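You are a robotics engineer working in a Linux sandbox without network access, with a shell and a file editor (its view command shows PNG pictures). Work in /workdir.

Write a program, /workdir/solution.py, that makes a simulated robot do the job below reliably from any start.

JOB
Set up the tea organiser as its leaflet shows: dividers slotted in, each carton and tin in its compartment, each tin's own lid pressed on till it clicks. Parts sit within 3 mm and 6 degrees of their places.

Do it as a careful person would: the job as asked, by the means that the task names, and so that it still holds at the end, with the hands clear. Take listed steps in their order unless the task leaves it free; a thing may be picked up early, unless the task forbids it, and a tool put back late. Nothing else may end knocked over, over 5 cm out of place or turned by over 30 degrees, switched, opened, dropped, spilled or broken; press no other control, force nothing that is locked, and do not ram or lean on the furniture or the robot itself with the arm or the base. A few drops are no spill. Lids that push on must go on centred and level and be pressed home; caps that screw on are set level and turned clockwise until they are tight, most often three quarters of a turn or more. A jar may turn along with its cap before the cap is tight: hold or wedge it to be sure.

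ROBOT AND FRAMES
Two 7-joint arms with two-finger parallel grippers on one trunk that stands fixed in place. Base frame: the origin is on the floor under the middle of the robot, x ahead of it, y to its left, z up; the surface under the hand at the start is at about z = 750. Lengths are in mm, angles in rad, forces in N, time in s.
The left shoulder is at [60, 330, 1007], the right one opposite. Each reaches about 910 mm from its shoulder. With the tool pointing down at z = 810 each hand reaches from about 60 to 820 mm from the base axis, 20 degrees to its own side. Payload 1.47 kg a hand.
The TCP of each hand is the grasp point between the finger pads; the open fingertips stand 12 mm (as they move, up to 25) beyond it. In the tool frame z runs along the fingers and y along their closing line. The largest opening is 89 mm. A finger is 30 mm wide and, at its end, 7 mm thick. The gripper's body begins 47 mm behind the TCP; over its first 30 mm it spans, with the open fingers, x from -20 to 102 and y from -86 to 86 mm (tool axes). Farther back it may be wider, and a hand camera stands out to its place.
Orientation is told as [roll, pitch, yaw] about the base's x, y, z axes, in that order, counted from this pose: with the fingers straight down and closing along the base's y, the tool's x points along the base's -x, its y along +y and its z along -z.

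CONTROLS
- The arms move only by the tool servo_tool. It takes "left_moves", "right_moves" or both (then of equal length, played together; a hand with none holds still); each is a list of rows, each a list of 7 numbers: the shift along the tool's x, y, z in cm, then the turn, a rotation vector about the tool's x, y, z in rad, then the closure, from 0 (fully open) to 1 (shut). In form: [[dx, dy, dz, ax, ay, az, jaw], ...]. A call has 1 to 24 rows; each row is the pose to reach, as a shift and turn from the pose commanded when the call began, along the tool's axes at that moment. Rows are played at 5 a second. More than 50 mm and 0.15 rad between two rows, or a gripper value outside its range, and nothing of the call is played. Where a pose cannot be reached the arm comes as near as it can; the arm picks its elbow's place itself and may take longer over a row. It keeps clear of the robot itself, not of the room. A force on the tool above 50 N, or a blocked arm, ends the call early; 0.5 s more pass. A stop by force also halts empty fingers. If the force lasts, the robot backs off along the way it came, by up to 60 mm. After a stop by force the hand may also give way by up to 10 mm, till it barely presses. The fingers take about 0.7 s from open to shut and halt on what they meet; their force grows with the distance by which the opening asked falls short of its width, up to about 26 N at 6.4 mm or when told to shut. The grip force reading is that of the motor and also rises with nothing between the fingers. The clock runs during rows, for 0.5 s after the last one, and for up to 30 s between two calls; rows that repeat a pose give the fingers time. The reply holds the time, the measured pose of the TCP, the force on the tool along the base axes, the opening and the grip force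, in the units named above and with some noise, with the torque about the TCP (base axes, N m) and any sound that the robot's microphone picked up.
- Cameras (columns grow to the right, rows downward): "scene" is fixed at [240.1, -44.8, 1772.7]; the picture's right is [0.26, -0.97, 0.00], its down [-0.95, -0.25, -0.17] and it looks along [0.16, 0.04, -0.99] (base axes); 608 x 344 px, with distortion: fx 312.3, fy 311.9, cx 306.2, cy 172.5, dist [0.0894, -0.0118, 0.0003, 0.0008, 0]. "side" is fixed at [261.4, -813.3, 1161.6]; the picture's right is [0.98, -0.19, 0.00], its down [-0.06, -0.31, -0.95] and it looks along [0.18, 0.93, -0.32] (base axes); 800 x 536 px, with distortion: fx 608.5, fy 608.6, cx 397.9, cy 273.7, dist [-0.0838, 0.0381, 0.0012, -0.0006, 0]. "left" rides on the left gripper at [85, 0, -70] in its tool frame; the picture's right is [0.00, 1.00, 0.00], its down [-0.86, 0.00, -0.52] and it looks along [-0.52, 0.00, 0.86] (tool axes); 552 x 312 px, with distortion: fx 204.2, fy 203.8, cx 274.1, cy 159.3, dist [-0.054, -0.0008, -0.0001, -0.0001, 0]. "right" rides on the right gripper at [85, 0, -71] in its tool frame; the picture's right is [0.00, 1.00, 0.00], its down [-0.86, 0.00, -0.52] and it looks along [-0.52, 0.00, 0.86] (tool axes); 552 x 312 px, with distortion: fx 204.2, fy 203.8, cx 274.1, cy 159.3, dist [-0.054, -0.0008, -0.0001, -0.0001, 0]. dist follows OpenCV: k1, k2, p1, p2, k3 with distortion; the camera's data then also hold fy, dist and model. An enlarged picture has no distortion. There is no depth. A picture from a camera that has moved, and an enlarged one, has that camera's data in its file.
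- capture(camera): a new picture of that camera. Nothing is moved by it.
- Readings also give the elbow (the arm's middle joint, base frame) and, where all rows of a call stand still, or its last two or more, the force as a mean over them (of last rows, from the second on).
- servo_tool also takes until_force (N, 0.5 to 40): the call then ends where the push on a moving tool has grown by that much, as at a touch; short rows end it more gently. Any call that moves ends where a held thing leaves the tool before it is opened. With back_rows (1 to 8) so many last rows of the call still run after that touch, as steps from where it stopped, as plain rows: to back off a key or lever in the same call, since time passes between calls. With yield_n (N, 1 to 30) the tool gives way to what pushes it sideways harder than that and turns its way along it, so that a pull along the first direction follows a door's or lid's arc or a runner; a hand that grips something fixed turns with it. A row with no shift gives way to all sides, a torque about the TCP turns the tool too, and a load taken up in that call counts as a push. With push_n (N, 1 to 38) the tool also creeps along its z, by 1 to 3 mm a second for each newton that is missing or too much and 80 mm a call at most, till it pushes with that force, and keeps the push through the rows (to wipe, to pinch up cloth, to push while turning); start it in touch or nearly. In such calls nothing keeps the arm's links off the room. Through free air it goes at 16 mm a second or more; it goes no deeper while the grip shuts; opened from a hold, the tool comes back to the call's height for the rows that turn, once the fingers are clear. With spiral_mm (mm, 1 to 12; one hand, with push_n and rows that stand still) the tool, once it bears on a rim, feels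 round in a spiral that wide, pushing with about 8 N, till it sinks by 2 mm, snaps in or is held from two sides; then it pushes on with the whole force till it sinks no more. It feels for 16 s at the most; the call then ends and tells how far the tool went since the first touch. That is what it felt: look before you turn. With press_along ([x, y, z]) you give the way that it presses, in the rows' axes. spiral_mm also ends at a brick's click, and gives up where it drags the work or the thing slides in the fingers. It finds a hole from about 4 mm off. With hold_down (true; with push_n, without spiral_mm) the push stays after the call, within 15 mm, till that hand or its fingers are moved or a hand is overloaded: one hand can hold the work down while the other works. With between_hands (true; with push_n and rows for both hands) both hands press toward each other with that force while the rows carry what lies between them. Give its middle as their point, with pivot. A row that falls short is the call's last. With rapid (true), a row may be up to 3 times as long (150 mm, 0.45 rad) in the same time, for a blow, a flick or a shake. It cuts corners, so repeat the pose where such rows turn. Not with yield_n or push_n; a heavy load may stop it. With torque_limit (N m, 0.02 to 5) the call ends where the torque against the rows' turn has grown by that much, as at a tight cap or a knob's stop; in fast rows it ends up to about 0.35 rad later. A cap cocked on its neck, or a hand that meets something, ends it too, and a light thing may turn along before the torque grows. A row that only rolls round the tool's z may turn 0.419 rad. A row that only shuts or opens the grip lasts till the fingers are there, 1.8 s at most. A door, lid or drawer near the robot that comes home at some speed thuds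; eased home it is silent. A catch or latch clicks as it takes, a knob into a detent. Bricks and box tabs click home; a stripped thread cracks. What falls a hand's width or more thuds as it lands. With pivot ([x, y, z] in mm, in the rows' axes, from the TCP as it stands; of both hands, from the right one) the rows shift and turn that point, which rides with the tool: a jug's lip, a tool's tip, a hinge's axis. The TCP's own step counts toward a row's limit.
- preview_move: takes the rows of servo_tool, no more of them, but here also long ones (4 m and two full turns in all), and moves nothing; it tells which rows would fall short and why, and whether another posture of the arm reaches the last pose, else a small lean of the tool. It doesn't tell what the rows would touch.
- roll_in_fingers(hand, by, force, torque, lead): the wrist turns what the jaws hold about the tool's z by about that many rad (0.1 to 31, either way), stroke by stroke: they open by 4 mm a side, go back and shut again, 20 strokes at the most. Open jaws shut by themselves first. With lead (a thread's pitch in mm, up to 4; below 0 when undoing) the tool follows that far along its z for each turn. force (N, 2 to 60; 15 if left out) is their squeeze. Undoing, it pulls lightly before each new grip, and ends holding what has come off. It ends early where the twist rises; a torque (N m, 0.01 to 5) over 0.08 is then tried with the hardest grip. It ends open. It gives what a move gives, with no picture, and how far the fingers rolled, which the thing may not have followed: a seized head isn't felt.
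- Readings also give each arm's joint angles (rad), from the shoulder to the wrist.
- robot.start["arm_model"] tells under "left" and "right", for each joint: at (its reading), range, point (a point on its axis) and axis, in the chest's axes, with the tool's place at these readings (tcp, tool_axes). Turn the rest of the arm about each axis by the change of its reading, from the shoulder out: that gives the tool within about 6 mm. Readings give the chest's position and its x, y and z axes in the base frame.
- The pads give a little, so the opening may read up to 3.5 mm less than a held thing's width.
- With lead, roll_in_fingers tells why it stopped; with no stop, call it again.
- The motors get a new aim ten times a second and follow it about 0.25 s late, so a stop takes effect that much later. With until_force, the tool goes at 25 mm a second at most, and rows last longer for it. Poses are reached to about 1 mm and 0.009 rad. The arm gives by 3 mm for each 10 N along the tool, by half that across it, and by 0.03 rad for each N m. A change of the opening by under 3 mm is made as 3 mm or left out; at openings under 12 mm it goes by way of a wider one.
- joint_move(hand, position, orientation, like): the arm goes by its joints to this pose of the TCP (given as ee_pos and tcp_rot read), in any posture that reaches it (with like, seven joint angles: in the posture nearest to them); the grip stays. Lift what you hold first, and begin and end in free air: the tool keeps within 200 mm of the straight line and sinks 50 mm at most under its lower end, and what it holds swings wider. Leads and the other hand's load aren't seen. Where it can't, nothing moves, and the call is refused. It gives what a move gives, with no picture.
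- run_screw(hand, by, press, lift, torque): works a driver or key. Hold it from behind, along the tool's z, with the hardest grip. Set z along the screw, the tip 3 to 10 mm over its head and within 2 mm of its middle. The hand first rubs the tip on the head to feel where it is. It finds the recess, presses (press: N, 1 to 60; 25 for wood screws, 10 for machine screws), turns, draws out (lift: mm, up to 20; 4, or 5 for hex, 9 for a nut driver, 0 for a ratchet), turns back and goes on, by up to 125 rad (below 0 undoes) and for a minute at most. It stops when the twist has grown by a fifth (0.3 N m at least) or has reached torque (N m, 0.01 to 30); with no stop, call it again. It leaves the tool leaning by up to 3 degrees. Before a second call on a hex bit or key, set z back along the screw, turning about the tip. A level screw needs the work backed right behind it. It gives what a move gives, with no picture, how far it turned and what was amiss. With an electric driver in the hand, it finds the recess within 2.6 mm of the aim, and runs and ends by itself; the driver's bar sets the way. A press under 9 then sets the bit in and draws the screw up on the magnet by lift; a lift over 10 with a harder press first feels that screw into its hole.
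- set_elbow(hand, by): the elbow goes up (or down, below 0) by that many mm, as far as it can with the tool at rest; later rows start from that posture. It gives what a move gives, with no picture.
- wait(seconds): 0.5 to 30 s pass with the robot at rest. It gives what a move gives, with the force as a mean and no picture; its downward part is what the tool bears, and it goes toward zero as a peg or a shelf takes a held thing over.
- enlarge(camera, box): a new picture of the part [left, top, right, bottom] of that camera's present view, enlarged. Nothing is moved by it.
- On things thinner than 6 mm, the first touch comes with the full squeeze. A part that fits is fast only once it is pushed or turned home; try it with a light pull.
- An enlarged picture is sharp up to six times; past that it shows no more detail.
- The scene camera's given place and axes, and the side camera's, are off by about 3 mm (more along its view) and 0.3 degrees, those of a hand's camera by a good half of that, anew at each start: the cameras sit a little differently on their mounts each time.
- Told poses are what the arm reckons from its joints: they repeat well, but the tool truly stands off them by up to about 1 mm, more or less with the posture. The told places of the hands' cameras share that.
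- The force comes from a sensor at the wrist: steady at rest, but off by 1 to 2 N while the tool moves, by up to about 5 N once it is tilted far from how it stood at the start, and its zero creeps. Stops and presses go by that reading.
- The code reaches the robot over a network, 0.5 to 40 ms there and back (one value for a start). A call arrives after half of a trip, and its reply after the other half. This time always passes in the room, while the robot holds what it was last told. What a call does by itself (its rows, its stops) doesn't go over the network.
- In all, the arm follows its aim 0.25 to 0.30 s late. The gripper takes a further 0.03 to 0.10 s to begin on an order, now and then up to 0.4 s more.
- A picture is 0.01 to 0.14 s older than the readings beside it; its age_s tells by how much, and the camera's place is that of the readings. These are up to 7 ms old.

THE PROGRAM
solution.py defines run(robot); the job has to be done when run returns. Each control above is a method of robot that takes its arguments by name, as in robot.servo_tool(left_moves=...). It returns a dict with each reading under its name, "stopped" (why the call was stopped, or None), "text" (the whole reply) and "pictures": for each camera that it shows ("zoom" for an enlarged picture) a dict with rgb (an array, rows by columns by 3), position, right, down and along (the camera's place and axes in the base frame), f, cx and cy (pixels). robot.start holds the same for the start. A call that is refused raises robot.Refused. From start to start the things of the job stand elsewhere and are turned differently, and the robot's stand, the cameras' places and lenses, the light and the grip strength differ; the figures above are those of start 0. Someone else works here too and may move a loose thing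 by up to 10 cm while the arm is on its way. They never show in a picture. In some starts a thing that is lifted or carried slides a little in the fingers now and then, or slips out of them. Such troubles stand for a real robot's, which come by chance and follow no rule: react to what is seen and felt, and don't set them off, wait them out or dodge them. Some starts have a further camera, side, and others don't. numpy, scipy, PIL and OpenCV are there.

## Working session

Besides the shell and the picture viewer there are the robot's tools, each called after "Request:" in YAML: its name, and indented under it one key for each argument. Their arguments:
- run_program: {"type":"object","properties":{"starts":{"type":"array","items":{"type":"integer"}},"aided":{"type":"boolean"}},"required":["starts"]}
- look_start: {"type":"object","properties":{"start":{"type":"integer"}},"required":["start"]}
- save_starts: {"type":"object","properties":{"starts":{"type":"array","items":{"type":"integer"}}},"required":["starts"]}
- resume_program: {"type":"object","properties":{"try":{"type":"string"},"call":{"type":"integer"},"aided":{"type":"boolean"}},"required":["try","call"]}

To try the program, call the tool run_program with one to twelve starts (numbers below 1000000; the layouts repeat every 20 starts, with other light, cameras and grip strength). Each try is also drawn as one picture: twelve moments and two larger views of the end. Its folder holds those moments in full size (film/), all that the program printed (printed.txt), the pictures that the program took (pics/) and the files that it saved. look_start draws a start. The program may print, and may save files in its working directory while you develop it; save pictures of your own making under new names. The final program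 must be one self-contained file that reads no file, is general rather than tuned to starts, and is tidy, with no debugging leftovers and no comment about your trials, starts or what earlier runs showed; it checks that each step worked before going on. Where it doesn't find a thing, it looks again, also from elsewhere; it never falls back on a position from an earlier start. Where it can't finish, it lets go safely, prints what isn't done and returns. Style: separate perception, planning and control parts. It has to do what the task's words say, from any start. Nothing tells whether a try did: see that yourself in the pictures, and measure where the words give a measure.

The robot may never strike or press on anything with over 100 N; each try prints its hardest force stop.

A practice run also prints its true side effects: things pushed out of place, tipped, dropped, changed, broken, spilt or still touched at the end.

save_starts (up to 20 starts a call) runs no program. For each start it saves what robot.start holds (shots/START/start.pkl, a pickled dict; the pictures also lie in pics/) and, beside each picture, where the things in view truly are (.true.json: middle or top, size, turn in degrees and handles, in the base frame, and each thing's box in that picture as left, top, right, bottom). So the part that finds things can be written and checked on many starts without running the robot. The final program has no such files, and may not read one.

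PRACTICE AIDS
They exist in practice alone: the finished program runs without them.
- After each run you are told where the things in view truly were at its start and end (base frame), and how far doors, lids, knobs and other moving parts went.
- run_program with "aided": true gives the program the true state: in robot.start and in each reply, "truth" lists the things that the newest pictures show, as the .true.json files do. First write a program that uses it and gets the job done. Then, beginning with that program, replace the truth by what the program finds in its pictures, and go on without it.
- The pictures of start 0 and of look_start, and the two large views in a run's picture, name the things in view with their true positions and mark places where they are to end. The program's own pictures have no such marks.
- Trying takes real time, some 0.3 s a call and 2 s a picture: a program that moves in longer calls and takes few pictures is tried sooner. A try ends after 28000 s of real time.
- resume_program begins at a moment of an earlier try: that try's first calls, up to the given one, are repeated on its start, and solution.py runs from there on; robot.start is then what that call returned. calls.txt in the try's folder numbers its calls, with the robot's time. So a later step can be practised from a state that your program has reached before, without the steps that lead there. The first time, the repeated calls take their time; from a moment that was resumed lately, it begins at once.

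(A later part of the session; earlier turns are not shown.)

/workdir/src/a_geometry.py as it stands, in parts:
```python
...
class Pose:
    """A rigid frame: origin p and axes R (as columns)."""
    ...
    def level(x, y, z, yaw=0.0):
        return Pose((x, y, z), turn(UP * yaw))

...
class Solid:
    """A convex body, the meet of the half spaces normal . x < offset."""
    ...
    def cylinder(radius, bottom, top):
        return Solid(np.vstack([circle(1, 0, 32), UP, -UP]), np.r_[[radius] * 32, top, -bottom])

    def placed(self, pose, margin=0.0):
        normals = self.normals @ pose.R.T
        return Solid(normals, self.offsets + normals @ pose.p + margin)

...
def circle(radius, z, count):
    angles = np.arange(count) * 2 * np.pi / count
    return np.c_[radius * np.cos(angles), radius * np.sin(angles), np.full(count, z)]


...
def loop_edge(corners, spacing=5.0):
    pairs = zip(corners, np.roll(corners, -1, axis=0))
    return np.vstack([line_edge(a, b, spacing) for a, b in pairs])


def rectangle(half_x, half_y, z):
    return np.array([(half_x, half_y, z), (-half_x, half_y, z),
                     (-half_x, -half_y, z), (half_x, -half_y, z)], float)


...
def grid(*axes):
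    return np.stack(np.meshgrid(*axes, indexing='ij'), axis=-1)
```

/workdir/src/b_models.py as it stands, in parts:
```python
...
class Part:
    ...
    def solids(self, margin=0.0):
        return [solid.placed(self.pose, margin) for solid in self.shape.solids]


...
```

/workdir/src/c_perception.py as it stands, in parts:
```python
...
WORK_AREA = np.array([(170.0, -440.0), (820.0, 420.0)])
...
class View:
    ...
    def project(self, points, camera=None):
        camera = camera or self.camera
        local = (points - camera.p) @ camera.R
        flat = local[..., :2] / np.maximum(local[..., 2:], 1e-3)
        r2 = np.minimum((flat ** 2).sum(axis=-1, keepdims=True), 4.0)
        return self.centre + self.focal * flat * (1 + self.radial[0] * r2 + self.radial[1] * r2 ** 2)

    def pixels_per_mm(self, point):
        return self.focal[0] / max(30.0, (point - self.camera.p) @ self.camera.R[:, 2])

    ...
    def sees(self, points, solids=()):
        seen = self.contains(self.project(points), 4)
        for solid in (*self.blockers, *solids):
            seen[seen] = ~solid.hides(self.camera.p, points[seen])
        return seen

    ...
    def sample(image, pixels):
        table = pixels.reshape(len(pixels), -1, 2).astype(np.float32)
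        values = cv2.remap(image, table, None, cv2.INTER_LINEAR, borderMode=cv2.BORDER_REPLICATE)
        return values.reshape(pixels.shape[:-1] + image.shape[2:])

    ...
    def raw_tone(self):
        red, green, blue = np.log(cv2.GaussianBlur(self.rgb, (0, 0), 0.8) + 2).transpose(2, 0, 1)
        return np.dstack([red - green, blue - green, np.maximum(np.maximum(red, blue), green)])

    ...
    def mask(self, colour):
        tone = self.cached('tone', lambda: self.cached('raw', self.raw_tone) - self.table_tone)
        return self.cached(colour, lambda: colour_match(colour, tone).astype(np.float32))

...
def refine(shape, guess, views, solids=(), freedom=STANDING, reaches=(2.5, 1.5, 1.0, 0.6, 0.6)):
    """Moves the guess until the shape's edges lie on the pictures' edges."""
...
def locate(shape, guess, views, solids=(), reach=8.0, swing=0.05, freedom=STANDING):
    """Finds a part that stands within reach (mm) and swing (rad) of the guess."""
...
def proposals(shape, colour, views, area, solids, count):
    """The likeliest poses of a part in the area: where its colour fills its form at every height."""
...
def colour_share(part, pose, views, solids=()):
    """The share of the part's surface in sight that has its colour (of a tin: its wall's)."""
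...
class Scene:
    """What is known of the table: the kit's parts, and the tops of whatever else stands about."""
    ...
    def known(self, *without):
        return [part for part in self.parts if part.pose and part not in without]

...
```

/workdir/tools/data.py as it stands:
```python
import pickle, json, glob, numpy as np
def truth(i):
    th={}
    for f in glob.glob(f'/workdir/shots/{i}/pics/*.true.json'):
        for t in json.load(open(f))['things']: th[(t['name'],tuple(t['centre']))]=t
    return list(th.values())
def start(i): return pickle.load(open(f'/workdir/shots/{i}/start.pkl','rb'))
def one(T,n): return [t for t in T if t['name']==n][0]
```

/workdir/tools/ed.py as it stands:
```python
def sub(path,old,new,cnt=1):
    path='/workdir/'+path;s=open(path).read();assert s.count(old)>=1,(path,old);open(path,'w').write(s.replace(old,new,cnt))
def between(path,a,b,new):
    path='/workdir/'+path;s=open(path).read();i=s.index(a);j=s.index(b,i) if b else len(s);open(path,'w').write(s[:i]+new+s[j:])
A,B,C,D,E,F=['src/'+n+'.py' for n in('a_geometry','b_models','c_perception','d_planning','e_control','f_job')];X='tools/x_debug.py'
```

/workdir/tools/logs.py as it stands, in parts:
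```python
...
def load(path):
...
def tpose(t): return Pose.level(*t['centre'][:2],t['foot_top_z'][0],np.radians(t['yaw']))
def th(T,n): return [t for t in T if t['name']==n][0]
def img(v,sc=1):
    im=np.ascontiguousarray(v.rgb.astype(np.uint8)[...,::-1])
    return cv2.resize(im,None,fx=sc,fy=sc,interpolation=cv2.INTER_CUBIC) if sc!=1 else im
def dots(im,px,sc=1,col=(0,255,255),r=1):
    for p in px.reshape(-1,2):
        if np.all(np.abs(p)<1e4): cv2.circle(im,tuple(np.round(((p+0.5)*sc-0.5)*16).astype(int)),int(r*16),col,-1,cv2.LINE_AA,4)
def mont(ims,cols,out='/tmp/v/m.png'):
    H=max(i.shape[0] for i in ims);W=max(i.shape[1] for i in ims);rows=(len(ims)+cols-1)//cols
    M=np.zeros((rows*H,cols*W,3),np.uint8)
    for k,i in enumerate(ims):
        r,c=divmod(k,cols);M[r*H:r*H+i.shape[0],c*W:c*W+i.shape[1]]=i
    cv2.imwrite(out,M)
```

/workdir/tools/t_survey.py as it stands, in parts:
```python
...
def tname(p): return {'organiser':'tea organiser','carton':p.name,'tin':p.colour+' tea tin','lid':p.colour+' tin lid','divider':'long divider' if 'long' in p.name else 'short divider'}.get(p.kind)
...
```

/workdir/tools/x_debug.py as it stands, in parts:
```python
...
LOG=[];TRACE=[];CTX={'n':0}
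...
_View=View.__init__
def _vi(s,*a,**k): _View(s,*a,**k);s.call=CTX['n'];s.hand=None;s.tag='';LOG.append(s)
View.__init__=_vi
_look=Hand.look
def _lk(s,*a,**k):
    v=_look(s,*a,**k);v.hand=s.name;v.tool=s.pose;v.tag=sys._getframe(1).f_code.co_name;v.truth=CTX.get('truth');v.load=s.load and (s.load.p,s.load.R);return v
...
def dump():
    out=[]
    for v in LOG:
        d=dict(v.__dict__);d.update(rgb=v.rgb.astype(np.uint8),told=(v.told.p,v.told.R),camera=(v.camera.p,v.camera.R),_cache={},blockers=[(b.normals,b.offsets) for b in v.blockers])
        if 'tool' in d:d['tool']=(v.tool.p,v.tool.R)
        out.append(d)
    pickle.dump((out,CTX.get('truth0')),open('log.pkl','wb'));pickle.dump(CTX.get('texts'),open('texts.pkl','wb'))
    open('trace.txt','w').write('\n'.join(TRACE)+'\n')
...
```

```bash
cd /workdir; for s in 9 12; do echo == $s; grep -n -B6 -A32 "held thing left" runs/022_start$s/trace.txt | grep -v "^--" | cut -c1-220 | head -48; done
```

```text
== 9
119-79 t0 watch right left short divider(290.8 -39.1 754.0|99.05 t0.00) -> True
120-79 t0 approach left short divider(290.8 -39.1 754.0|99.05 t0.00) -> right plan R room 6.6/20.0 grip(-22.0 0.0 43.1|180.00 t0.00)
121-79 t0    misfit [ 0.33  0.23 -0.    0.    2.    2.79]
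122-80 t143    s r 1 {'until_force': 4.0} [293.7, -61.8, 796.8] [0.0, -0.002, -1.408] w 13.9 F [0.2, 0.1, 0.1] [-0.01, 0.03, 0.0] q [-0.8  0.3  1.6 -0.4]   
123-81 t144    s r 2  [294.4, -61.5, 797.0] [0.0, -0.002, -1.408] w 4.8 F [0.2, 0.2, 0.1] [-0.03, 0.02, 0.01] q [-0.8  0.3  1.6 -0.4]   
124-81 t144 take right left short dividerNone -> None
125:82 t146    s r 24  [294.1, -61.5, 920.0] [0.002, 0.0, -1.41] w 0.0 F [-0.2, 0.1, -0.1] [-0.02, -0.02, -0.01] q [-1.2  0.6  2.1 -0.4]  stopped in row 9 (right hand): the held thing left the tool; the commanded pose is
126:82 t146 put right left short dividerNone SETBACK the right arm was stopped: stopped in row 9 (right hand): the held thing left the tool; the commanded pose is now the measured one
127-83 t148    s r 2  [294.0, -61.4, 919.9] [0.002, -0.002, -1.41] w 10.1 F [-0.2, 0.4, -0.1] [-0.04, -0.03, 0.0] q [-1.2  0.6  2.1 -0.4]   
128-84 t148    s r 2  [294.1, -61.8, 949.0] [0.004, 0.0, -1.41] w 10.1 F [-0.1, 0.2, -0.1] [-0.02, -0.01, -0.01] q [-1.2  0.7  2.2 -0.4]   
129-85 t150    j r 0  [290.8, -38.8, 1000.0] [0.0, 0.002, -1.367] w 10.1 F [0.1, 0.3, -0.1] [-0.03, 0.02, -0.01] q [-1.4  0.5  2.4 -0.6]   
130-87 t152    j r 0  [291.5, -38.7, 999.8] [0.0, 0.003, 2.92] w 10.1 F [-0.2, 0.2, -0.1] [-0.03, -0.03, -0.01] q [-1.4  0.5  2.4  1.4]   
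131-88 t0 look_around right -> 
132-88 t0 sight left short divider(291.0 -34.8 754.0|98.95 t0.00) -> fit(291.0 -34.8 754.0|98.95 t0.02) s0.71 n173
133-88 t0 find_lost right left short divider(291.0 -34.8 754.0|98.95 t0.00) -> None
134-88 t0 recover right left short divider(291.0 -34.8 754.0|98.95 t0.00) -> None
135-88 t0 plan left short divider(291.0 -34.8 754.0|98.95 t0.00) -> plan R room 6.6/20.0 grip(-22.0 0.0 43.1|180.00 t0.00)
136-89 t156    j r 0  [294.9, -56.6, 948.7] [-0.002, -0.002, -1.416] w 10.1 F [0.0, 0.1, -0.1] [-0.02, -0.01, 0.0] q [-1.2  0.6  2.2 -0.4]   
137-90 t0 sight left short divider(289.8 -26.6 754.0|99.06 t0.00) -> fit(289.8 -26.6 754.0|99.06 t0.00) s0.73 n88
138-90 t0 watch right left short divider(289.8 -26.6 754.0|99.06 t0.00) -> False
139-90 t0 plan left short divider(289.8 -26.6 754.0|99.06 t0.00) -> plan R room 6.6/20.0 grip(-22.0 0.0 43.1|180.00 t0.00)
140-91 t157    j r 0  [293.2, -48.6, 948.7] [-0.002, -0.002, -1.416] w 10.1 F [0.0, 0.0, -0.2] [0.01, 0.0, 0.0] q [-1.1  0.6  2.2 -0.4]   
141-92 t0 sight left short divider(289.3 -25.4 754.0|99.02 t0.00) -> fit(289.3 -25.4 754.1|99.02 t0.00) s0.78 n88
142-92 t0 watch right left short divider(289.3 -25.4 754.0|99.02 t0.00) -> True
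143-93 t158    s r 2  [293.1, -48.7, 948.6] [-0.002, 0.0, -1.416] w 14.9 F [-0.1, 0.1, -0.1] [0.0, -0.02, 0.0] q [-1.1  0.6  2.2 -0.4]   
144-94 t164    s r 3 {'until_force': 4.0} [293.3, -48.0, 825.6] [-0.002, -0.002, -1.414] w 14.9 F [0.1, 0.4, -0.1] [-0.04, 0.01, 0.01] q [-0.9  0.4  1.8 -0.4]   
145-95 t0 sight left short divider(288.8 -25.2 754.0|98.99 t0.00) -> fit(288.8 -25.2 753.5|98.99 t0.01) s0.99 n83
146-95 t0 watch right left short divider(288.8 -25.2 754.0|98.99 t0.00) -> True
147-95 t0 approach left short divider(288.8 -25.2 754.0|98.99 t0.00) -> right plan R room 6.6/20.0 grip(-22.0 0.0 43.1|180.00 t0.00)
148-95 t0    misfit [ 1.25 -0.89 -0.   -2.    2.   -0.16]
149-96 t165    s r 3  [292.2, -47.4, 825.4] [-0.002, 0.0, -1.414] w 14.9 F [-0.2, 0.1, 0.0] [0.01, -0.04, 0.0] q [-0.9  0.4  1.8 -0.4]   
150-96 t165    misfit [ 0.49  0.1  -0.   -2.   -0.   -0.16]
151-97 t166    s r 1 {'until_force': 4.0} [291.4, -47.0, 796.9] [-0.004, 0.0, -1.414] w 14.9 F [-0.1, 0.2, 0.1] [-0.01, -0.02, 0.0] q [-0.7  0.3  1.5 -0.4]   
152-98 t168    s r 2  [291.7, -47.1, 796.8] [-0.002, 0.0, -1.414] w 4.8 F [0.0, 0.1, -0.1] [0.01, -0.01, 0.0] q [-0.7  0.3  1.5 -0.4]   
153-98 t168 take right left short dividerNone -> None
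154-99 t173    s r 24  [356.5, -33.5, 925.8] [0.0, -0.002, -2.231] w 4.8 F [-0.1, -0.3, -0.3] [0.04, -0.03, -0.01] q [-1.1  0.3  2.   0.1]   
155-100 t177    s r 17  [429.8, -17.1, 925.5] [-0.002, -0.002, 3.133] w 4.8 F [0.0, 0.2, -0.3] [-0.03, -0.01, -0.01] q [-1.2 -0.3  1.9  0.5]   
156-102 t0 locate_held -> fit(451.0 -18.0 882.6|-1.10 t0.16) s0.43 n46
157-102 t0 measure_load right left short dividerNone -> None
158-102 t0    LOAD left short divider change [0. 0. 0. 0. 0. 0.] err [46.7 -2.2 -1.4] tilt 0 0.2
== 12
170-107 t177    misfit [-0.44  0.86  0.    1.99  2.01 -5.29]
171-108 t178    s r 3  [245.3, -43.0, 825.7] [0.002, -0.002, -1.703] w 13.9 F [0.0, -0.3, 0.0] [0.05, 0.01, -0.01] q [-0.9  0.5  1.8  0.1]   
172-108 t178    misfit [-0.4  -0.36  0.    1.99  2.01 -5.29]
173-109 t180    s r 1 {'until_force': 4.0} [245.3, -42.9, 797.4] [0.002, -0.002, -1.703] w 13.9 F [-0.1, 0.2, -0.3] [-0.01, 0.01, -0.01] q [-0.8  0.5  1.7  0.1]   
174-110 t181    s r 2  [245.0, -43.1, 797.1] [0.002, -0.002, -1.702] w 4.7 F [0.2, -0.2, -0.1] [0.04, 0.04, -0.02] q [-0.8  0.5  1.7  0.1]   
175-110 t181 take right right short dividerNone -> None
176:111 t185    s r 24  [308.9, -40.3, 926.7] [-0.002, -0.004, -2.246] w 0.0 F [0.3, 0.1, -0.4] [-0.01, 0.03, -0.03] q [-1.1  0.6  2.1  0.4]  stopped in row 19 (right hand): the held thing left the tool; the commanded po
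177:111 t185 put right right short dividerNone SETBACK the right arm was stopped: stopped in row 19 (right hand): the held thing left the tool; the commanded pose is now the measured one
178-112 t186    s r 2  [308.5, -40.0, 926.8] [-0.002, -0.004, -2.246] w 9.9 F [-0.5, 0.2, -0.2] [-0.03, -0.07, -0.02] q [-1.1  0.6  2.1  0.4]   
179-113 t187    s r 2  [309.0, -40.6, 949.0] [-0.002, -0.004, -2.246] w 9.9 F [-0.1, -0.1, -0.2] [0.02, 0.01, -0.02] q [-1.1  0.6  2.1  0.4]   
180-114 t188    j r 0  [321.4, -23.1, 1000.4] [0.0, 0.0, -2.243] w 9.9 F [-0.1, -0.3, -0.2] [0.04, 0.01, -0.02] q [-1.3  0.4  2.3  0.3]   
181-116 t191    j r 0  [321.6, -23.3, 999.7] [-0.002, 0.002, 2.039] w 9.9 F [-0.2, 0.1, -0.3] [-0.01, -0.01, -0.01] q [-1.3  0.4  2.3  2.2]   
182-117 t0 look_around right -> 
183-117 t0 find right short divider(321.8 -23.2 750.0|51.62 t0.00) -> False
184-117 t0 run -> None
```

View /workdir/runs/022_start12/film.png

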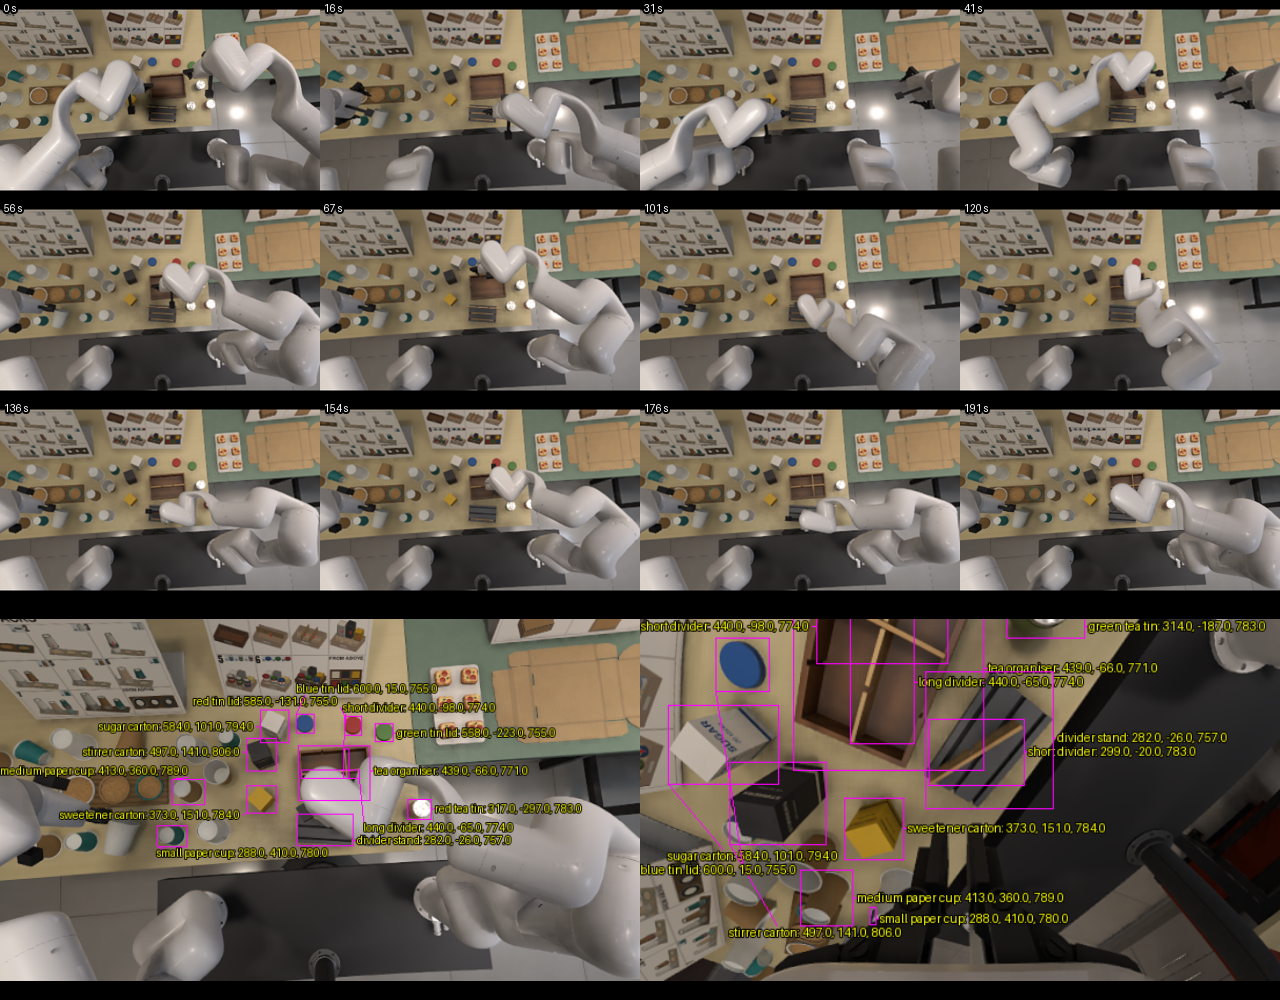

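```bash
cd /workdir && cat > /tmp/t4.py <<'E'
import sys,glob;sys.path.insert(0,'/workdir/tools')
from logs import *
V,T=load('/workdir/runs/022_start9/log.pkl')
ims=[]
for v in V:
    if 76<=v.call<=102:
        print(v.call,v.tag,[(t['name'],t['centre'],t['yaw'],t['tilt']) for t in v.truth if 'short' in t['name']])
        ims.append(img(v))
mont(ims,3)
E
python3 /tmp/t4.py; python3 - <<'E'
import pickle
t=pickle.load(open('/workdir/runs/022_start9/texts.pkl','rb'))
print(t[82][-300:])
t=pickle.load(open('/workdir/runs/022_start12/texts.pkl','rb'))
print(t[111][-300:])
E
```

```text
76 watch [('short divider', [257.0, -44.0, 772.0], -81.0, 0), ('short divider', [292.0, -39.0, 772.0], -81.0, 0)]
79 watch [('short divider', [257.0, -44.0, 772.0], -81.0, 0), ('short divider', [292.0, -39.0, 772.0], -81.0, 0)]
86 look_around [('short divider', [257.0, -44.0, 772.0], -81.0, 0), ('short divider', [297.0, -72.0, 772.0], -81.0, 0)]
88 look_around [('short divider', [257.0, -44.0, 772.0], -81.0, 0), ('short divider', [297.0, -72.0, 772.0], -81.0, 0)]
90 watch [('short divider', [257.0, -44.0, 772.0], -81.0, 0), ('short divider', [297.0, -72.0, 772.0], -81.0, 0)]
92 watch [('short divider', [257.0, -44.0, 772.0], -81.0, 0), ('short divider', [297.0, -72.0, 772.0], -81.0, 0)]
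95 watch [('short divider', [257.0, -44.0, 772.0], -81.0, 0), ('short divider', [297.0, -72.0, 772.0], -81.0, 0)]
101 measure_load [('short divider', [257.0, -44.0, 772.0], -81.0, 0), ('short divider', [405.0, -16.0, 902.0], 180.0, 0)]
102 measure_load [('short divider', [257.0, -44.0, 772.0], -81.0, 0), ('short divider', [405.0, -16.0, 902.0], 180.0, 0)]
w: [154.9, -451.0, 1261.9]
right joints allow a turn about the tool's z of: [3.84, -3.142]
chest position: [0.1, 0.0, 1006.8]
chest axes: [[1.0, 0.0, 0.0], [0.0, 1.0, 0.0001], [0.0, -0.0001, 1.0]]
stopped in row 9 (right hand): the held thing left the tool; the commanded pose is now the measured one
69.0]
right joints allow a turn about the tool's z of: [2.967, -4.014]
chest position: [0.0, 0.1, 1007.0]
chest axes: [[1.0, 0.0, -0.0001], [0.0, 1.0, -0.0001], [0.0001, 0.0001, 1.0]]
heard: thud
stopped in row 19 (right hand): the held thing left the tool; the commanded pose is now the measured one
```

View /tmp/v/m.png

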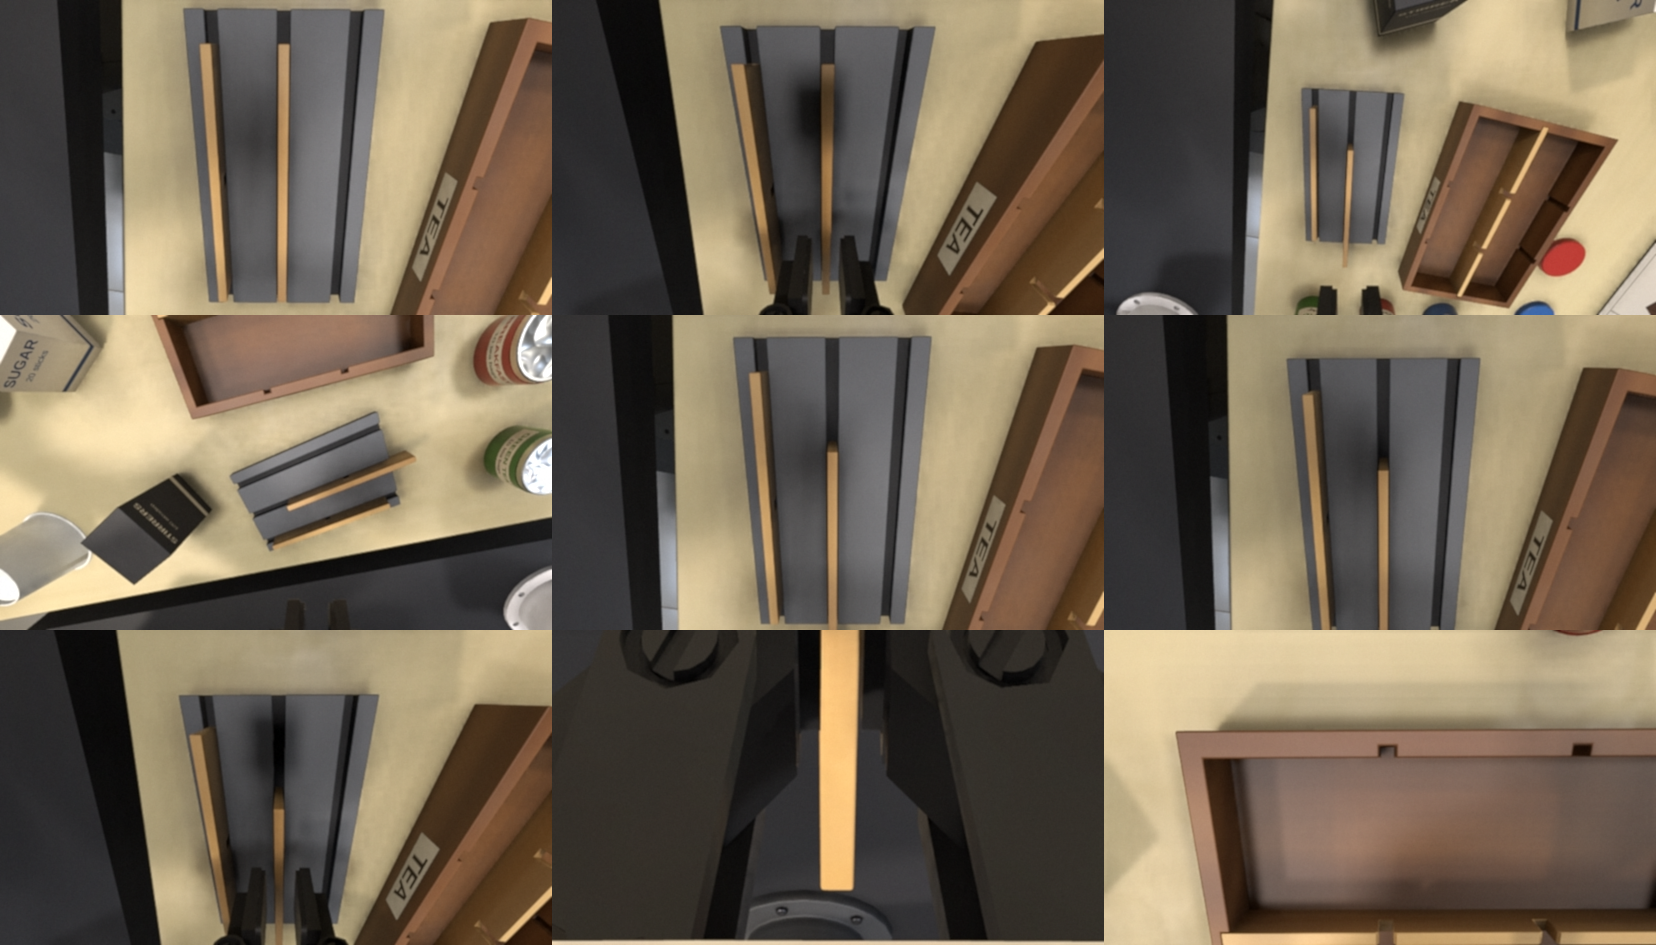

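```bash
cd /workdir/tools && python3 - <<'E'
from ed import *
sub(X,"def _vi(s,*a,**k): _View(s,*a,**k);s.call=CTX['n'];s.hand=None;s.tag='';LOG.append(s)",
'''def _vi(s,*a,**k):
    _View(s,*a,**k);s.call=CTX['n'];s.hand=None;s.tag='';LOG.append(s)
    if len(LOG)>12: LOG[-12]._cache={}
    if len(LOG)>45: LOG[-45].rgb=LOG[-45].rgb.astype(np.uint8);LOG[-45]._cache={}''')
E
cd ..; cat > /tmp/t3.py <<'E'
import sys,glob;sys.path.insert(0,'/workdir/tools')
from logs import *
V,T=load('/workdir/runs/022_start18/log.pkl')
vs=[v for v in V if v.table_tone is not None and v.call<14]
S=Scene();p=[p for p in S.parts if 'stirrer' in p.name][0]
t=tpose(th(T,'stirrer carton'));print(t.p,t.yaw)
ims=[]
for v in vs:
    im=img(v);m=cv2.cvtColor((v.mask('black')*255).astype(np.uint8),cv2.COLOR_GRAY2BGR);dots(m,v.project(t@p.shape.edges[:,:3]),r=0.6,col=(0,0,255));ims+=[im,m]
    px=v.project(t@np.array([[0,0,112.],[10,10,112],[0,0,50]]));print(v.sample(v.raw_tone()-v.table_tone,px).round(2).tolist())
mont(ims,4)
for g in proposals(p.shape,p.colour,vs,WORK_AREA,(),8):
    f=locate(p.shape,g,vs,(),14.,24/52);print(g.p,f.pose.p,f.support,colour_share(p,f.pose,vs))
f=refine(p.shape,t,vs);print(f.pose.p,f.support,f.count,colour_share(p,f.pose,vs))
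E
python3 /tmp/t3.py; du -sh runs; df -h . | tail -1
```

```text
[555. 139. 750.] -2.2689280275926285
[[-0.03999999910593033, 0.25999999046325684, -0.8999999761581421], [-0.03999999910593033, 0.25999999046325684, -0.8799999952316284], [0.019999999552965164, 0.11999999731779099, -1.590000033378601]]
[[-0.05000000074505806, 0.27000001072883606, -1.0299999713897705], [-0.05000000074505806, 0.27000001072883606, -1.0700000524520874], [0.029999999329447746, 0.10000000149011612, -1.850000023841858]]
[[-0.03999999910593033, 0.23999999463558197, -2.380000114440918], [-0.05000000074505806, 0.10000000149011612, -2.880000114440918], [-0.029999999329447746, 0.23999999463558197, -2.5]]
[[-0.05000000074505806, 0.2800000011920929, -0.9100000262260437], [-0.05000000074505806, 0.27000001072883606, -0.8899999856948853], [0.0, 0.05999999865889549, -1.1399999856948853]]
[[-0.03999999910593033, 0.2800000011920929, -1.059999942779541], [-0.05999999865889549, 0.27000001072883606, -1.0700000524520874], [0.03999999910593033, 0.10000000149011612, -1.75]]
[211.23  69.23 750.  ] [211.658  68.883 749.905] 0.19909502262443438 0.9452045358141411
[215.23  97.23 750.  ] [201.547  90.574 750.05 ] 0.23095238095238096 0.8261209327864132
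[ 295.23 -426.77  750.  ] [ 287.921 -441.44   749.871] 0.3755868544600939 0.9999998324951415
[219.23 141.23 750.  ] [205.893 137.67  749.803] 0.279491833030853 0.6059209511419688
[219.23 169.23 750.  ] [213.921 153.857 750.501] 0.2469982847341338 0.6662679758859317
[215.23 389.23 750.  ] [214.515 390.286 749.803] 0.32113821138211385 0.7620918925118672
[ 375.23 -338.77  750.  ] [ 369.046 -353.053  751.102] 0.31179321486268174 0.7404610828900573
[ 379.23 -426.77  750.  ] [ 390.142 -417.846  750.156] 0.33811475409836067 0.914505097930746
[555.552 138.861 747.098] 0.8610687022900764 655 0.999999971180326
1.6G	runs
/dev/vda        252G  3.2G   79G   4% /
```

View /tmp/v/m.png

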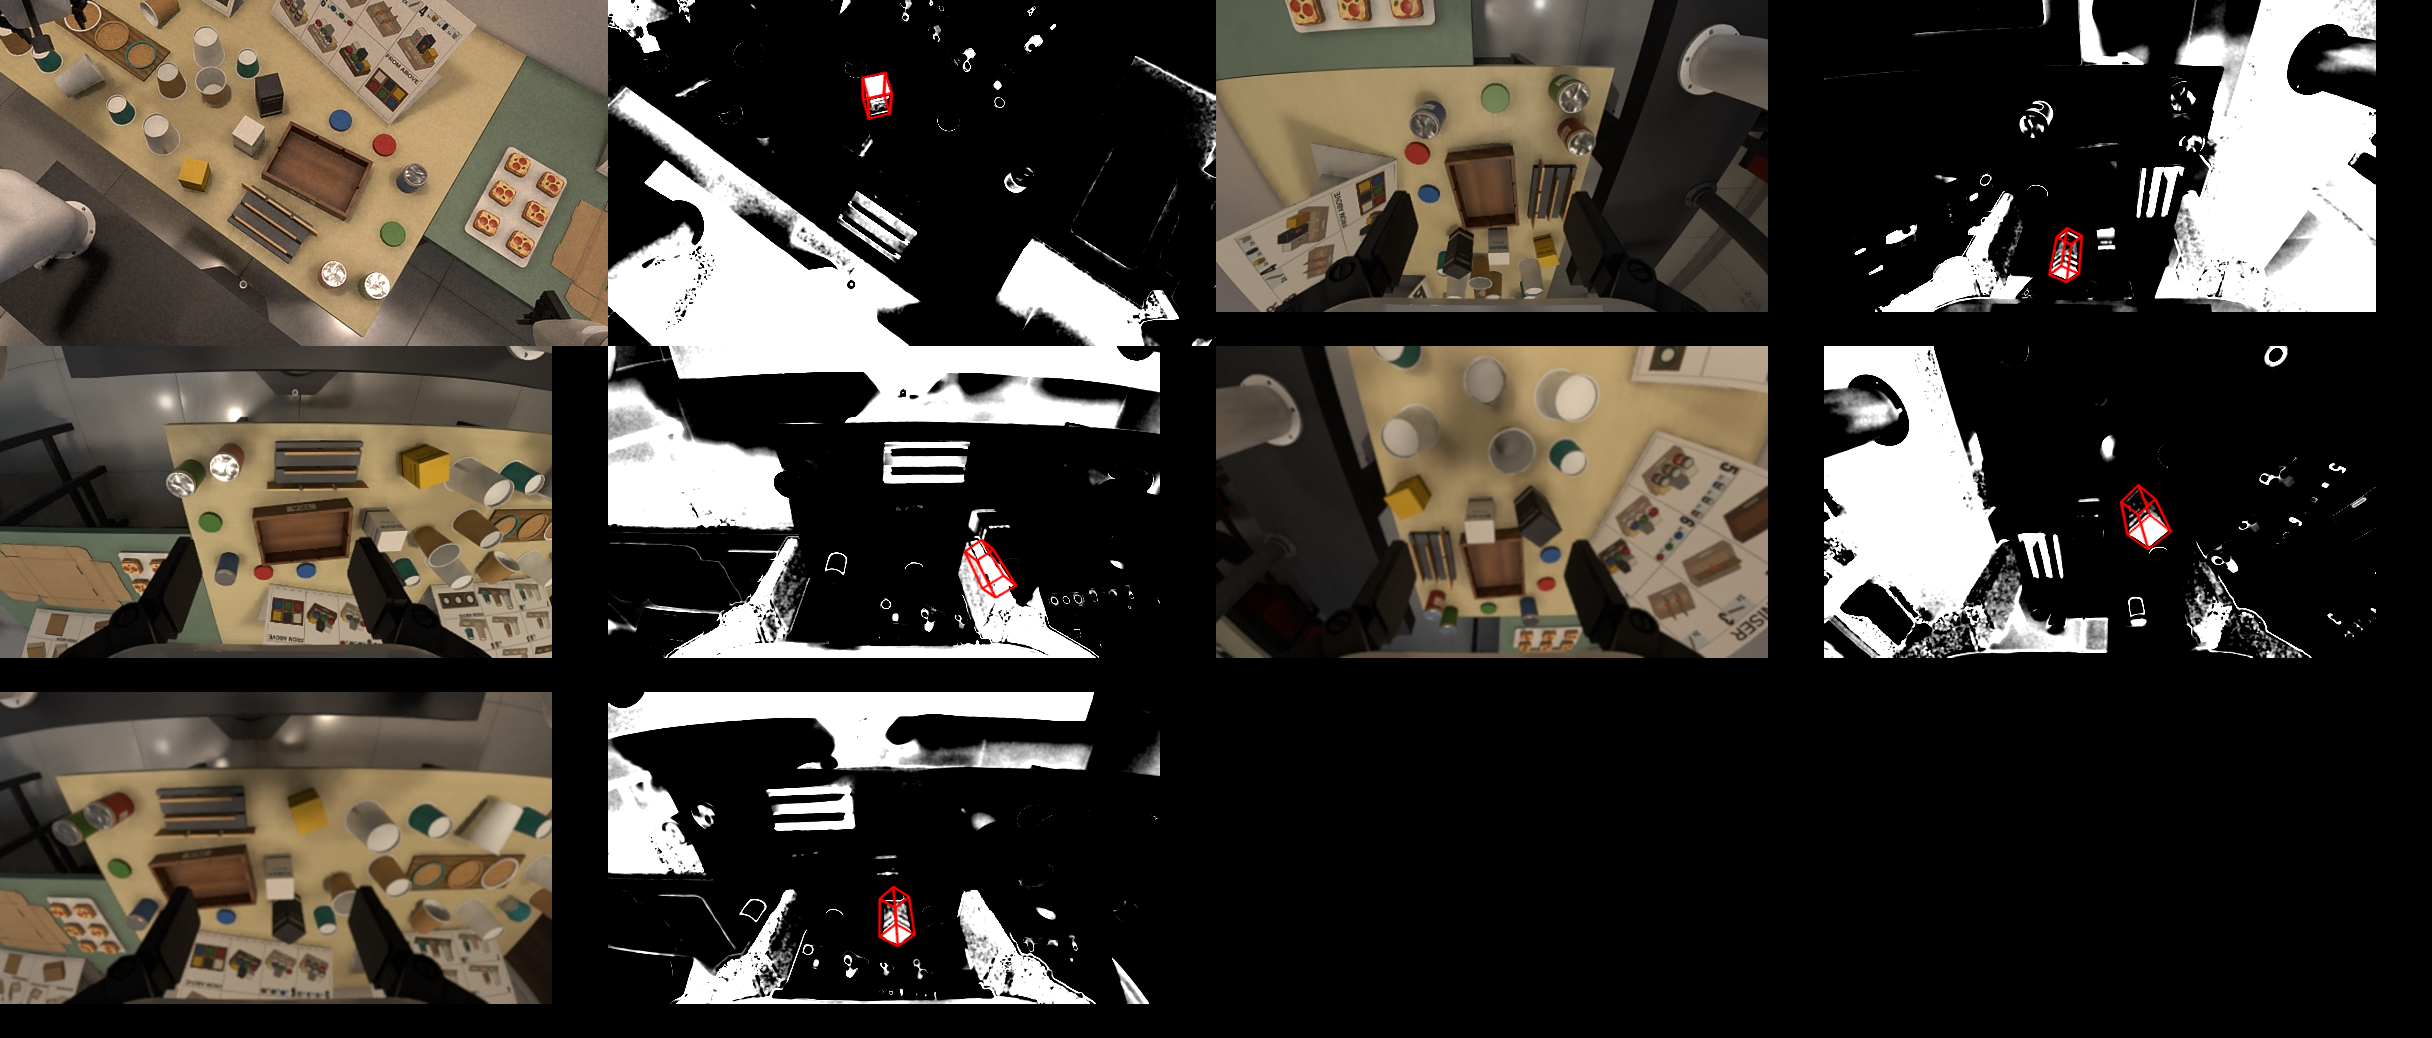

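```bash
cd /workdir && python3 -c "import matplotlib; print(matplotlib.__version__)"; cat > tools/t_tones.py <<'E'
import sys,glob;sys.path.insert(0,'/workdir/tools')
from logs import *
from t_survey import tname
data={}
for d in sorted(glob.glob('/workdir/runs/018*')+glob.glob('/workdir/runs/022*')):
    try: V,T=load(d+'/log.pkl')
    except Exception: continue
    S=Scene();used=[]
    for p in S.parts:
        ts=[t for t in T if t['name']==(tname(p) or 'divider stand') and id(t) not in used]
        if ts: p.pose=tpose(ts[0]);used.append(id(ts[0]))
    cups=[Solid.cylinder(t['size'][0]/2+3,0,t['size'][2]+3).placed(tpose(t)) for t in T if 'cup' in t['name']]
    for v in [v for v in V if v.table_tone is not None and v.call<48]:
        tone=v.raw_tone()-v.table_tone
        for p in S.known():
            l,w,h=p.shape.size
            if p.kind=='tin': pts={'side':np.vstack([circle(26.0,z,24) for z in (6,12,20,52,55)]),'label':np.vstack([circle(26.0,z,24) for z in (30,36,42)]),'top':np.vstack([circle(r,62,12) for r in(5,12,18)])}
            elif p.kind=='lid': pts={'top':np.vstack([circle(r,11,12) for r in(5,12,18)]),'side':circle(26.6,5,24)}
            elif p.kind=='organiser': pts={'top':loop_edge(rectangle(99,66.5,42),10)[:,:3],'side':loop_edge(rectangle(103,70.5,20),10)[:,:3]*[1,1,1],'floor':grid(np.linspace(-80,80,7),np.linspace(-50,50,5),[6.]).reshape(-1,3)}
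            else:
                i=np.linspace(-.35,.35,4)
                pts={'top':grid(i*l,i*w*(w>10),[h]).reshape(-1,3),'side':np.vstack([np.vstack([grid(i*l,[-w/2,w/2],[z]).reshape(-1,3),grid([-l/2,l/2],i*w,[z]).reshape(-1,3)][:1+(w>10)]) for z in h*np.array([.2,.35,.5,.65,.8,.9])])}
            for k,q in pts.items():
                P=p.pose@q;eye=v.camera.p
                ok=v.sees(P,[s.placed(p.pose,-.25) for s in p.shape.solids]+[s for o in S.known(p) for s in o.solids(3)]+cups)
                if k in('side','label'):
                    n=q*(1,1,0)/np.array([l,w,1])**(2 if p.shape.symmetry else 1)
                    if p.shape.symmetry: n=(abs(q*(1,1,0))>=np.array([l/2,w/2,1])-.01)*np.sign(q)
                    n=(n/np.linalg.norm(n,axis=1,keepdims=True))@p.pose.R.T;r=eye-P
                    ok&=(n*r).sum(1)/np.linalg.norm(r,axis=1)>0.3
                if ok.any(): data.setdefault((p.colour+' '+p.kind,k),[]).append(v.sample(tone,v.project(P[ok])))
        P=grid(np.arange(330,600,9.),np.arange(-250,200,9.),[750.]).reshape(-1,3)
        ok=v.sees(P,[s for o in S.known() for s in o.solids(6)]+cups)
        if ok.any(): data.setdefault(('table','top'),[]).append(v.sample(tone,v.project(P[ok]))[::6])
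data={k:np.vstack(x) for k,x in data.items()}
pickle.dump(data,open('/tmp/tones.pkl','wb'))
for k,x in data.items(): print(k,len(x),*[np.percentile(x[:,i],[3,20,50,80,97]).round(2) for i in range(3)])
E
python3 tools/t_tones.py
```

```text
('walnut organiser', 'top') 10029 [0.11 0.16 0.21 0.25 0.3 ] [-0.14 -0.07 -0.02  0.04  0.1 ] [-0.88 -0.51 -0.35 -0.21 -0.05]
('walnut organiser', 'floor') 5342 [0.1  0.15 0.21 0.25 0.28] [-0.13 -0.06  0.01  0.09  0.15] [-0.95 -0.67 -0.47 -0.28 -0.07]
('black stand', 'top') 218 [-0.11 -0.1  -0.08 -0.07 -0.05] [0.22 0.25 0.27 0.29 0.31] [-0.9  -0.76 -0.67 -0.59 -0.47]
('pine divider', 'top') 4140 [0.04 0.06 0.09 0.12 0.16] [-0.18 -0.11 -0.04  0.01  0.05] [-0.31 -0.1   0.05  0.21  0.4 ]
('yellow carton', 'top') 918 [0.1  0.12 0.13 0.14 0.15] [-1.01 -0.92 -0.83 -0.7  -0.53] [-0.1   0.12  0.21  0.26  0.31]
('white carton', 'top') 847 [-0.07 -0.06 -0.05 -0.05 -0.04] [0.17 0.19 0.21 0.21 0.22] [-0.01  0.19  0.29  0.34  0.39]
('black carton', 'top') 721 [-0.08 -0.07 -0.06 -0.04 -0.01] [0.14 0.23 0.25 0.27 0.29] [-1.15 -1.03 -0.95 -0.85 -0.68]
('green tin', 'side') 1637 [-0.41 -0.33 -0.22 -0.14 -0.06] [-0.61 -0.5  -0.35 -0.2  -0.06] [-1.15 -0.99 -0.85 -0.69 -0.44]
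('green tin', 'label') 1008 [-0.43 -0.36 -0.21 -0.06 -0.02] [-0.61 -0.5  -0.29 -0.01  0.05] [-1.03 -0.88 -0.72 -0.38 -0.17]
('red tin', 'side') 1831 [0.17 0.3  0.48 0.7  0.85] [-0.18 -0.12 -0.07 -0.01  0.09] [-0.88 -0.69 -0.55 -0.41 -0.26]
('red tin', 'label') 1106 [0.03 0.1  0.43 0.74 0.9 ] [-0.13 -0.08 -0.    0.05  0.15] [-0.72 -0.56 -0.43 -0.24 -0.06]
('blue tin', 'side') 1842 [-0.37 -0.26 -0.16 -0.09 -0.04] [0.13 0.25 0.36 0.48 0.57] [-1.24 -0.98 -0.83 -0.66 -0.4 ]
('blue tin', 'label') 1148 [-0.4  -0.31 -0.14 -0.04 -0.01] [0.08 0.15 0.34 0.53 0.59] [-1.   -0.85 -0.65 -0.34 -0.15]
('green lid', 'top') 2063 [-0.57 -0.55 -0.51 -0.44 -0.29] [-0.53 -0.48 -0.42 -0.32 -0.12] [-0.39 -0.32 -0.28 -0.19 -0.11]
('green lid', 'side') 366 [-0.41 -0.33 -0.25 -0.17 -0.08] [-0.56 -0.49 -0.36 -0.24 -0.11] [-0.95 -0.79 -0.66 -0.51 -0.24]
('red lid', 'top') 2458 [0.45 0.85 0.97 1.02 1.06] [0.02 0.11 0.15 0.18 0.2 ] [-0.09 -0.03  0.02  0.14  0.29]
('red lid', 'side') 496 [0.28 0.48 0.63 0.75 0.84] [-0.18 -0.12 -0.07 -0.02  0.02] [-0.86 -0.55 -0.44 -0.31 -0.14]
('blue lid', 'top') 2801 [-0.65 -0.61 -0.58 -0.51 -0.29] [0.52 0.7  0.74 0.76 0.77] [-0.27 -0.2  -0.12 -0.01  0.13]
('blue lid', 'side') 537 [-0.41 -0.31 -0.25 -0.17 -0.08] [0.22 0.38 0.47 0.54 0.61] [-1.11 -0.85 -0.72 -0.61 -0.4 ]
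('table', 'top') 6819 [-0.03 -0.01 -0.    0.01  0.02] [-0.02 -0.01  0.01  0.03  0.06] [-0.42 -0.04  0.1   0.2   0.35]
('walnut organiser', 'side') 811 [0.01 0.17 0.24 0.28 0.32] [-0.38 -0.3  -0.23 -0.12  0.07] [-1.26 -1.15 -1.01 -0.85 -0.5 ]
('black stand', 'side') 909 [-0.09 -0.06 -0.02  0.01  0.05] [-0.1   0.02  0.08  0.18  0.25] [-1.74 -1.41 -1.2  -0.98 -0.78]
('yellow carton', 'side') 1353 [0.13 0.16 0.18 0.2  0.21] [-1.64 -1.42 -1.26 -1.08 -0.72] [-0.88 -0.61 -0.43 -0.29 -0.14]
('white carton', 'side') 1316 [-0.07 -0.04 -0.02 -0.01  0.01] [0.05 0.09 0.12 0.17 0.22] [-0.8  -0.55 -0.38 -0.26 -0.07]
('black carton', 'side') 1547 [-0.06 -0.02  0.    0.02  0.06] [-0.02  0.06  0.11  0.15  0.22] [-1.87 -1.68 -1.47 -1.11 -0.6 ]
('pine divider', 'side') 3110 [-0.08  0.12  0.17  0.19  0.22] [-0.32 -0.25 -0.18 -0.09  0.27] [-1.47 -1.17 -0.93 -0.64 -0.26]Traceback (most recent call last):
  File "<string>", line 1, in <module>
    import matplotlib; print(matplotlib.__version__)
    ^^^^^^^^^^^^^^^^^
ModuleNotFoundError: No module named 'matplotlib'
```

```bash
cd /workdir && cat > /tmp/t5.py <<'E'
import sys,glob;sys.path.insert(0,'/workdir/tools')
from logs import *
import data
am=data.start(0)['arm_model'];print([np.round(j['range'],2).tolist() for j in am['right']['joints']] if 'joints' in am['right'] else am['right'])
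V,T=load('/workdir/runs/022_start9/log.pkl')
S=Scene();vs=[v for v in V if v.call in(86,90,92,95)]
f=refine(S.stand.shape,Pose.level(292,-39,750,np.radians(-81)),vs);print(f.pose.p,f.support)
for v in vs:
    ys=np.arange(-50,50,0.05)
    pr=v.sample(v.rgb,v.project(f.pose@grid(np.arange(-72,-66,1.),ys,[15.])[:,:,0])).mean(axis=(0,2))
    g=abs(ndimage.gaussian_filter1d(pr,4,order=1));pk=np.flatnonzero((g==ndimage.maximum_filter1d(g,30))&(g>0.3));print(v.call,ys[pk].round(1))
ims=[]
for n,h in (('sugar',88),('stirrer',112),('sweetener',68)):
  row=[]
  for d in ('022_start9','022_start11','022_start13'):
    V,T=load(f'/workdir/runs/{d}/log.pkl');t=tpose(th(T,n+' carton'))
    for k in range(4):
        P=t@Pose.level(0,0,0,k*np.pi/2)@grid(np.arange(-26,26,.4),[-26.],np.arange(112,0,-.4))[:,0].transpose(1,0,2);c=P[-int(h/.8),65];nrm=(c-t.p)*(1,1,0)/26
        def q(v):
            r=v.camera.p-c;return (nrm@r/np.linalg.norm(r))*v.pixels_per_mm(c)*v.sees(np.array([P[-1,0],P[-1,-1],c])).all()
        v=max([v for v in V if v.call<50 or (v.tag=='watch' and any(x['name']==n+' carton' and np.allclose(x['centre'][:2],t.p[:2],atol=2) for x in v.truth) and not v.load)],key=q)
        ims.append(np.clip(v.sample(v.rgb,v.project(P))*1.5,0,255).astype(np.uint8)[...,::-1])
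mont(ims,12)
E
python3 /tmp/t5.py
```

```text
{'at': [1.37008, -0.59655, -0.77667, 2.08096, -0.40596, 1.51477, -2.43299], 'range': [[-3.05433, 3.05433], [-2.02458, 2.05949], [-3.05433, 3.05433], [-0.05236, 3.15905], [-3.05433, 3.05433], [-1.65806, 3.10669], [-3.05433, 3.05433]], 'point': [[60.0, -330.0, 0.0], [60.0, -330.0, 0.0], [27.2, -491.3, 242.4], [69.4, -468.3, 263.4], [351.5, -265.8, 316.0], [351.5, -265.8, 316.0], [409.2, -216.1, 219.1]], 'axis': [[0.0, 0.0, 1.0], [-0.9799, 0.1994, 0.0], [-0.112, -0.5505, 0.8273], [-0.5834, 0.7104, 0.3937], [0.7567, 0.6515, -0.0542], [-0.6525, 0.7578, -0.0007], [0.0018, 0.0006, -1.0]], 'slides': [False, False, False, False, False, False, False], 'tcp': [409.5, -216.0, 69.3], 'tool_axes': [[-1.0, -0.0022, -0.0018], [-0.0022, 1.0, 0.0006], [0.0018, 0.0006, -1.0]]}
[291.617 -39.347 750.228] 0.8880733944954129
86 [-48.2 -38.  -31.5  -3.3   3.3  31.7  38.3  47.9]
90 [-47.7 -38.  -36.6 -31.4  -3.3   3.5  31.7  36.8  38.2  48. ]
92 [-48.  -38.2 -36.8 -31.7  -3.4   3.2  31.5  36.6  38.   47.8]
95 [-48.5 -38.8 -36.2 -32.3  -3.8   2.5  30.8  34.8  37.3  47. ]
```

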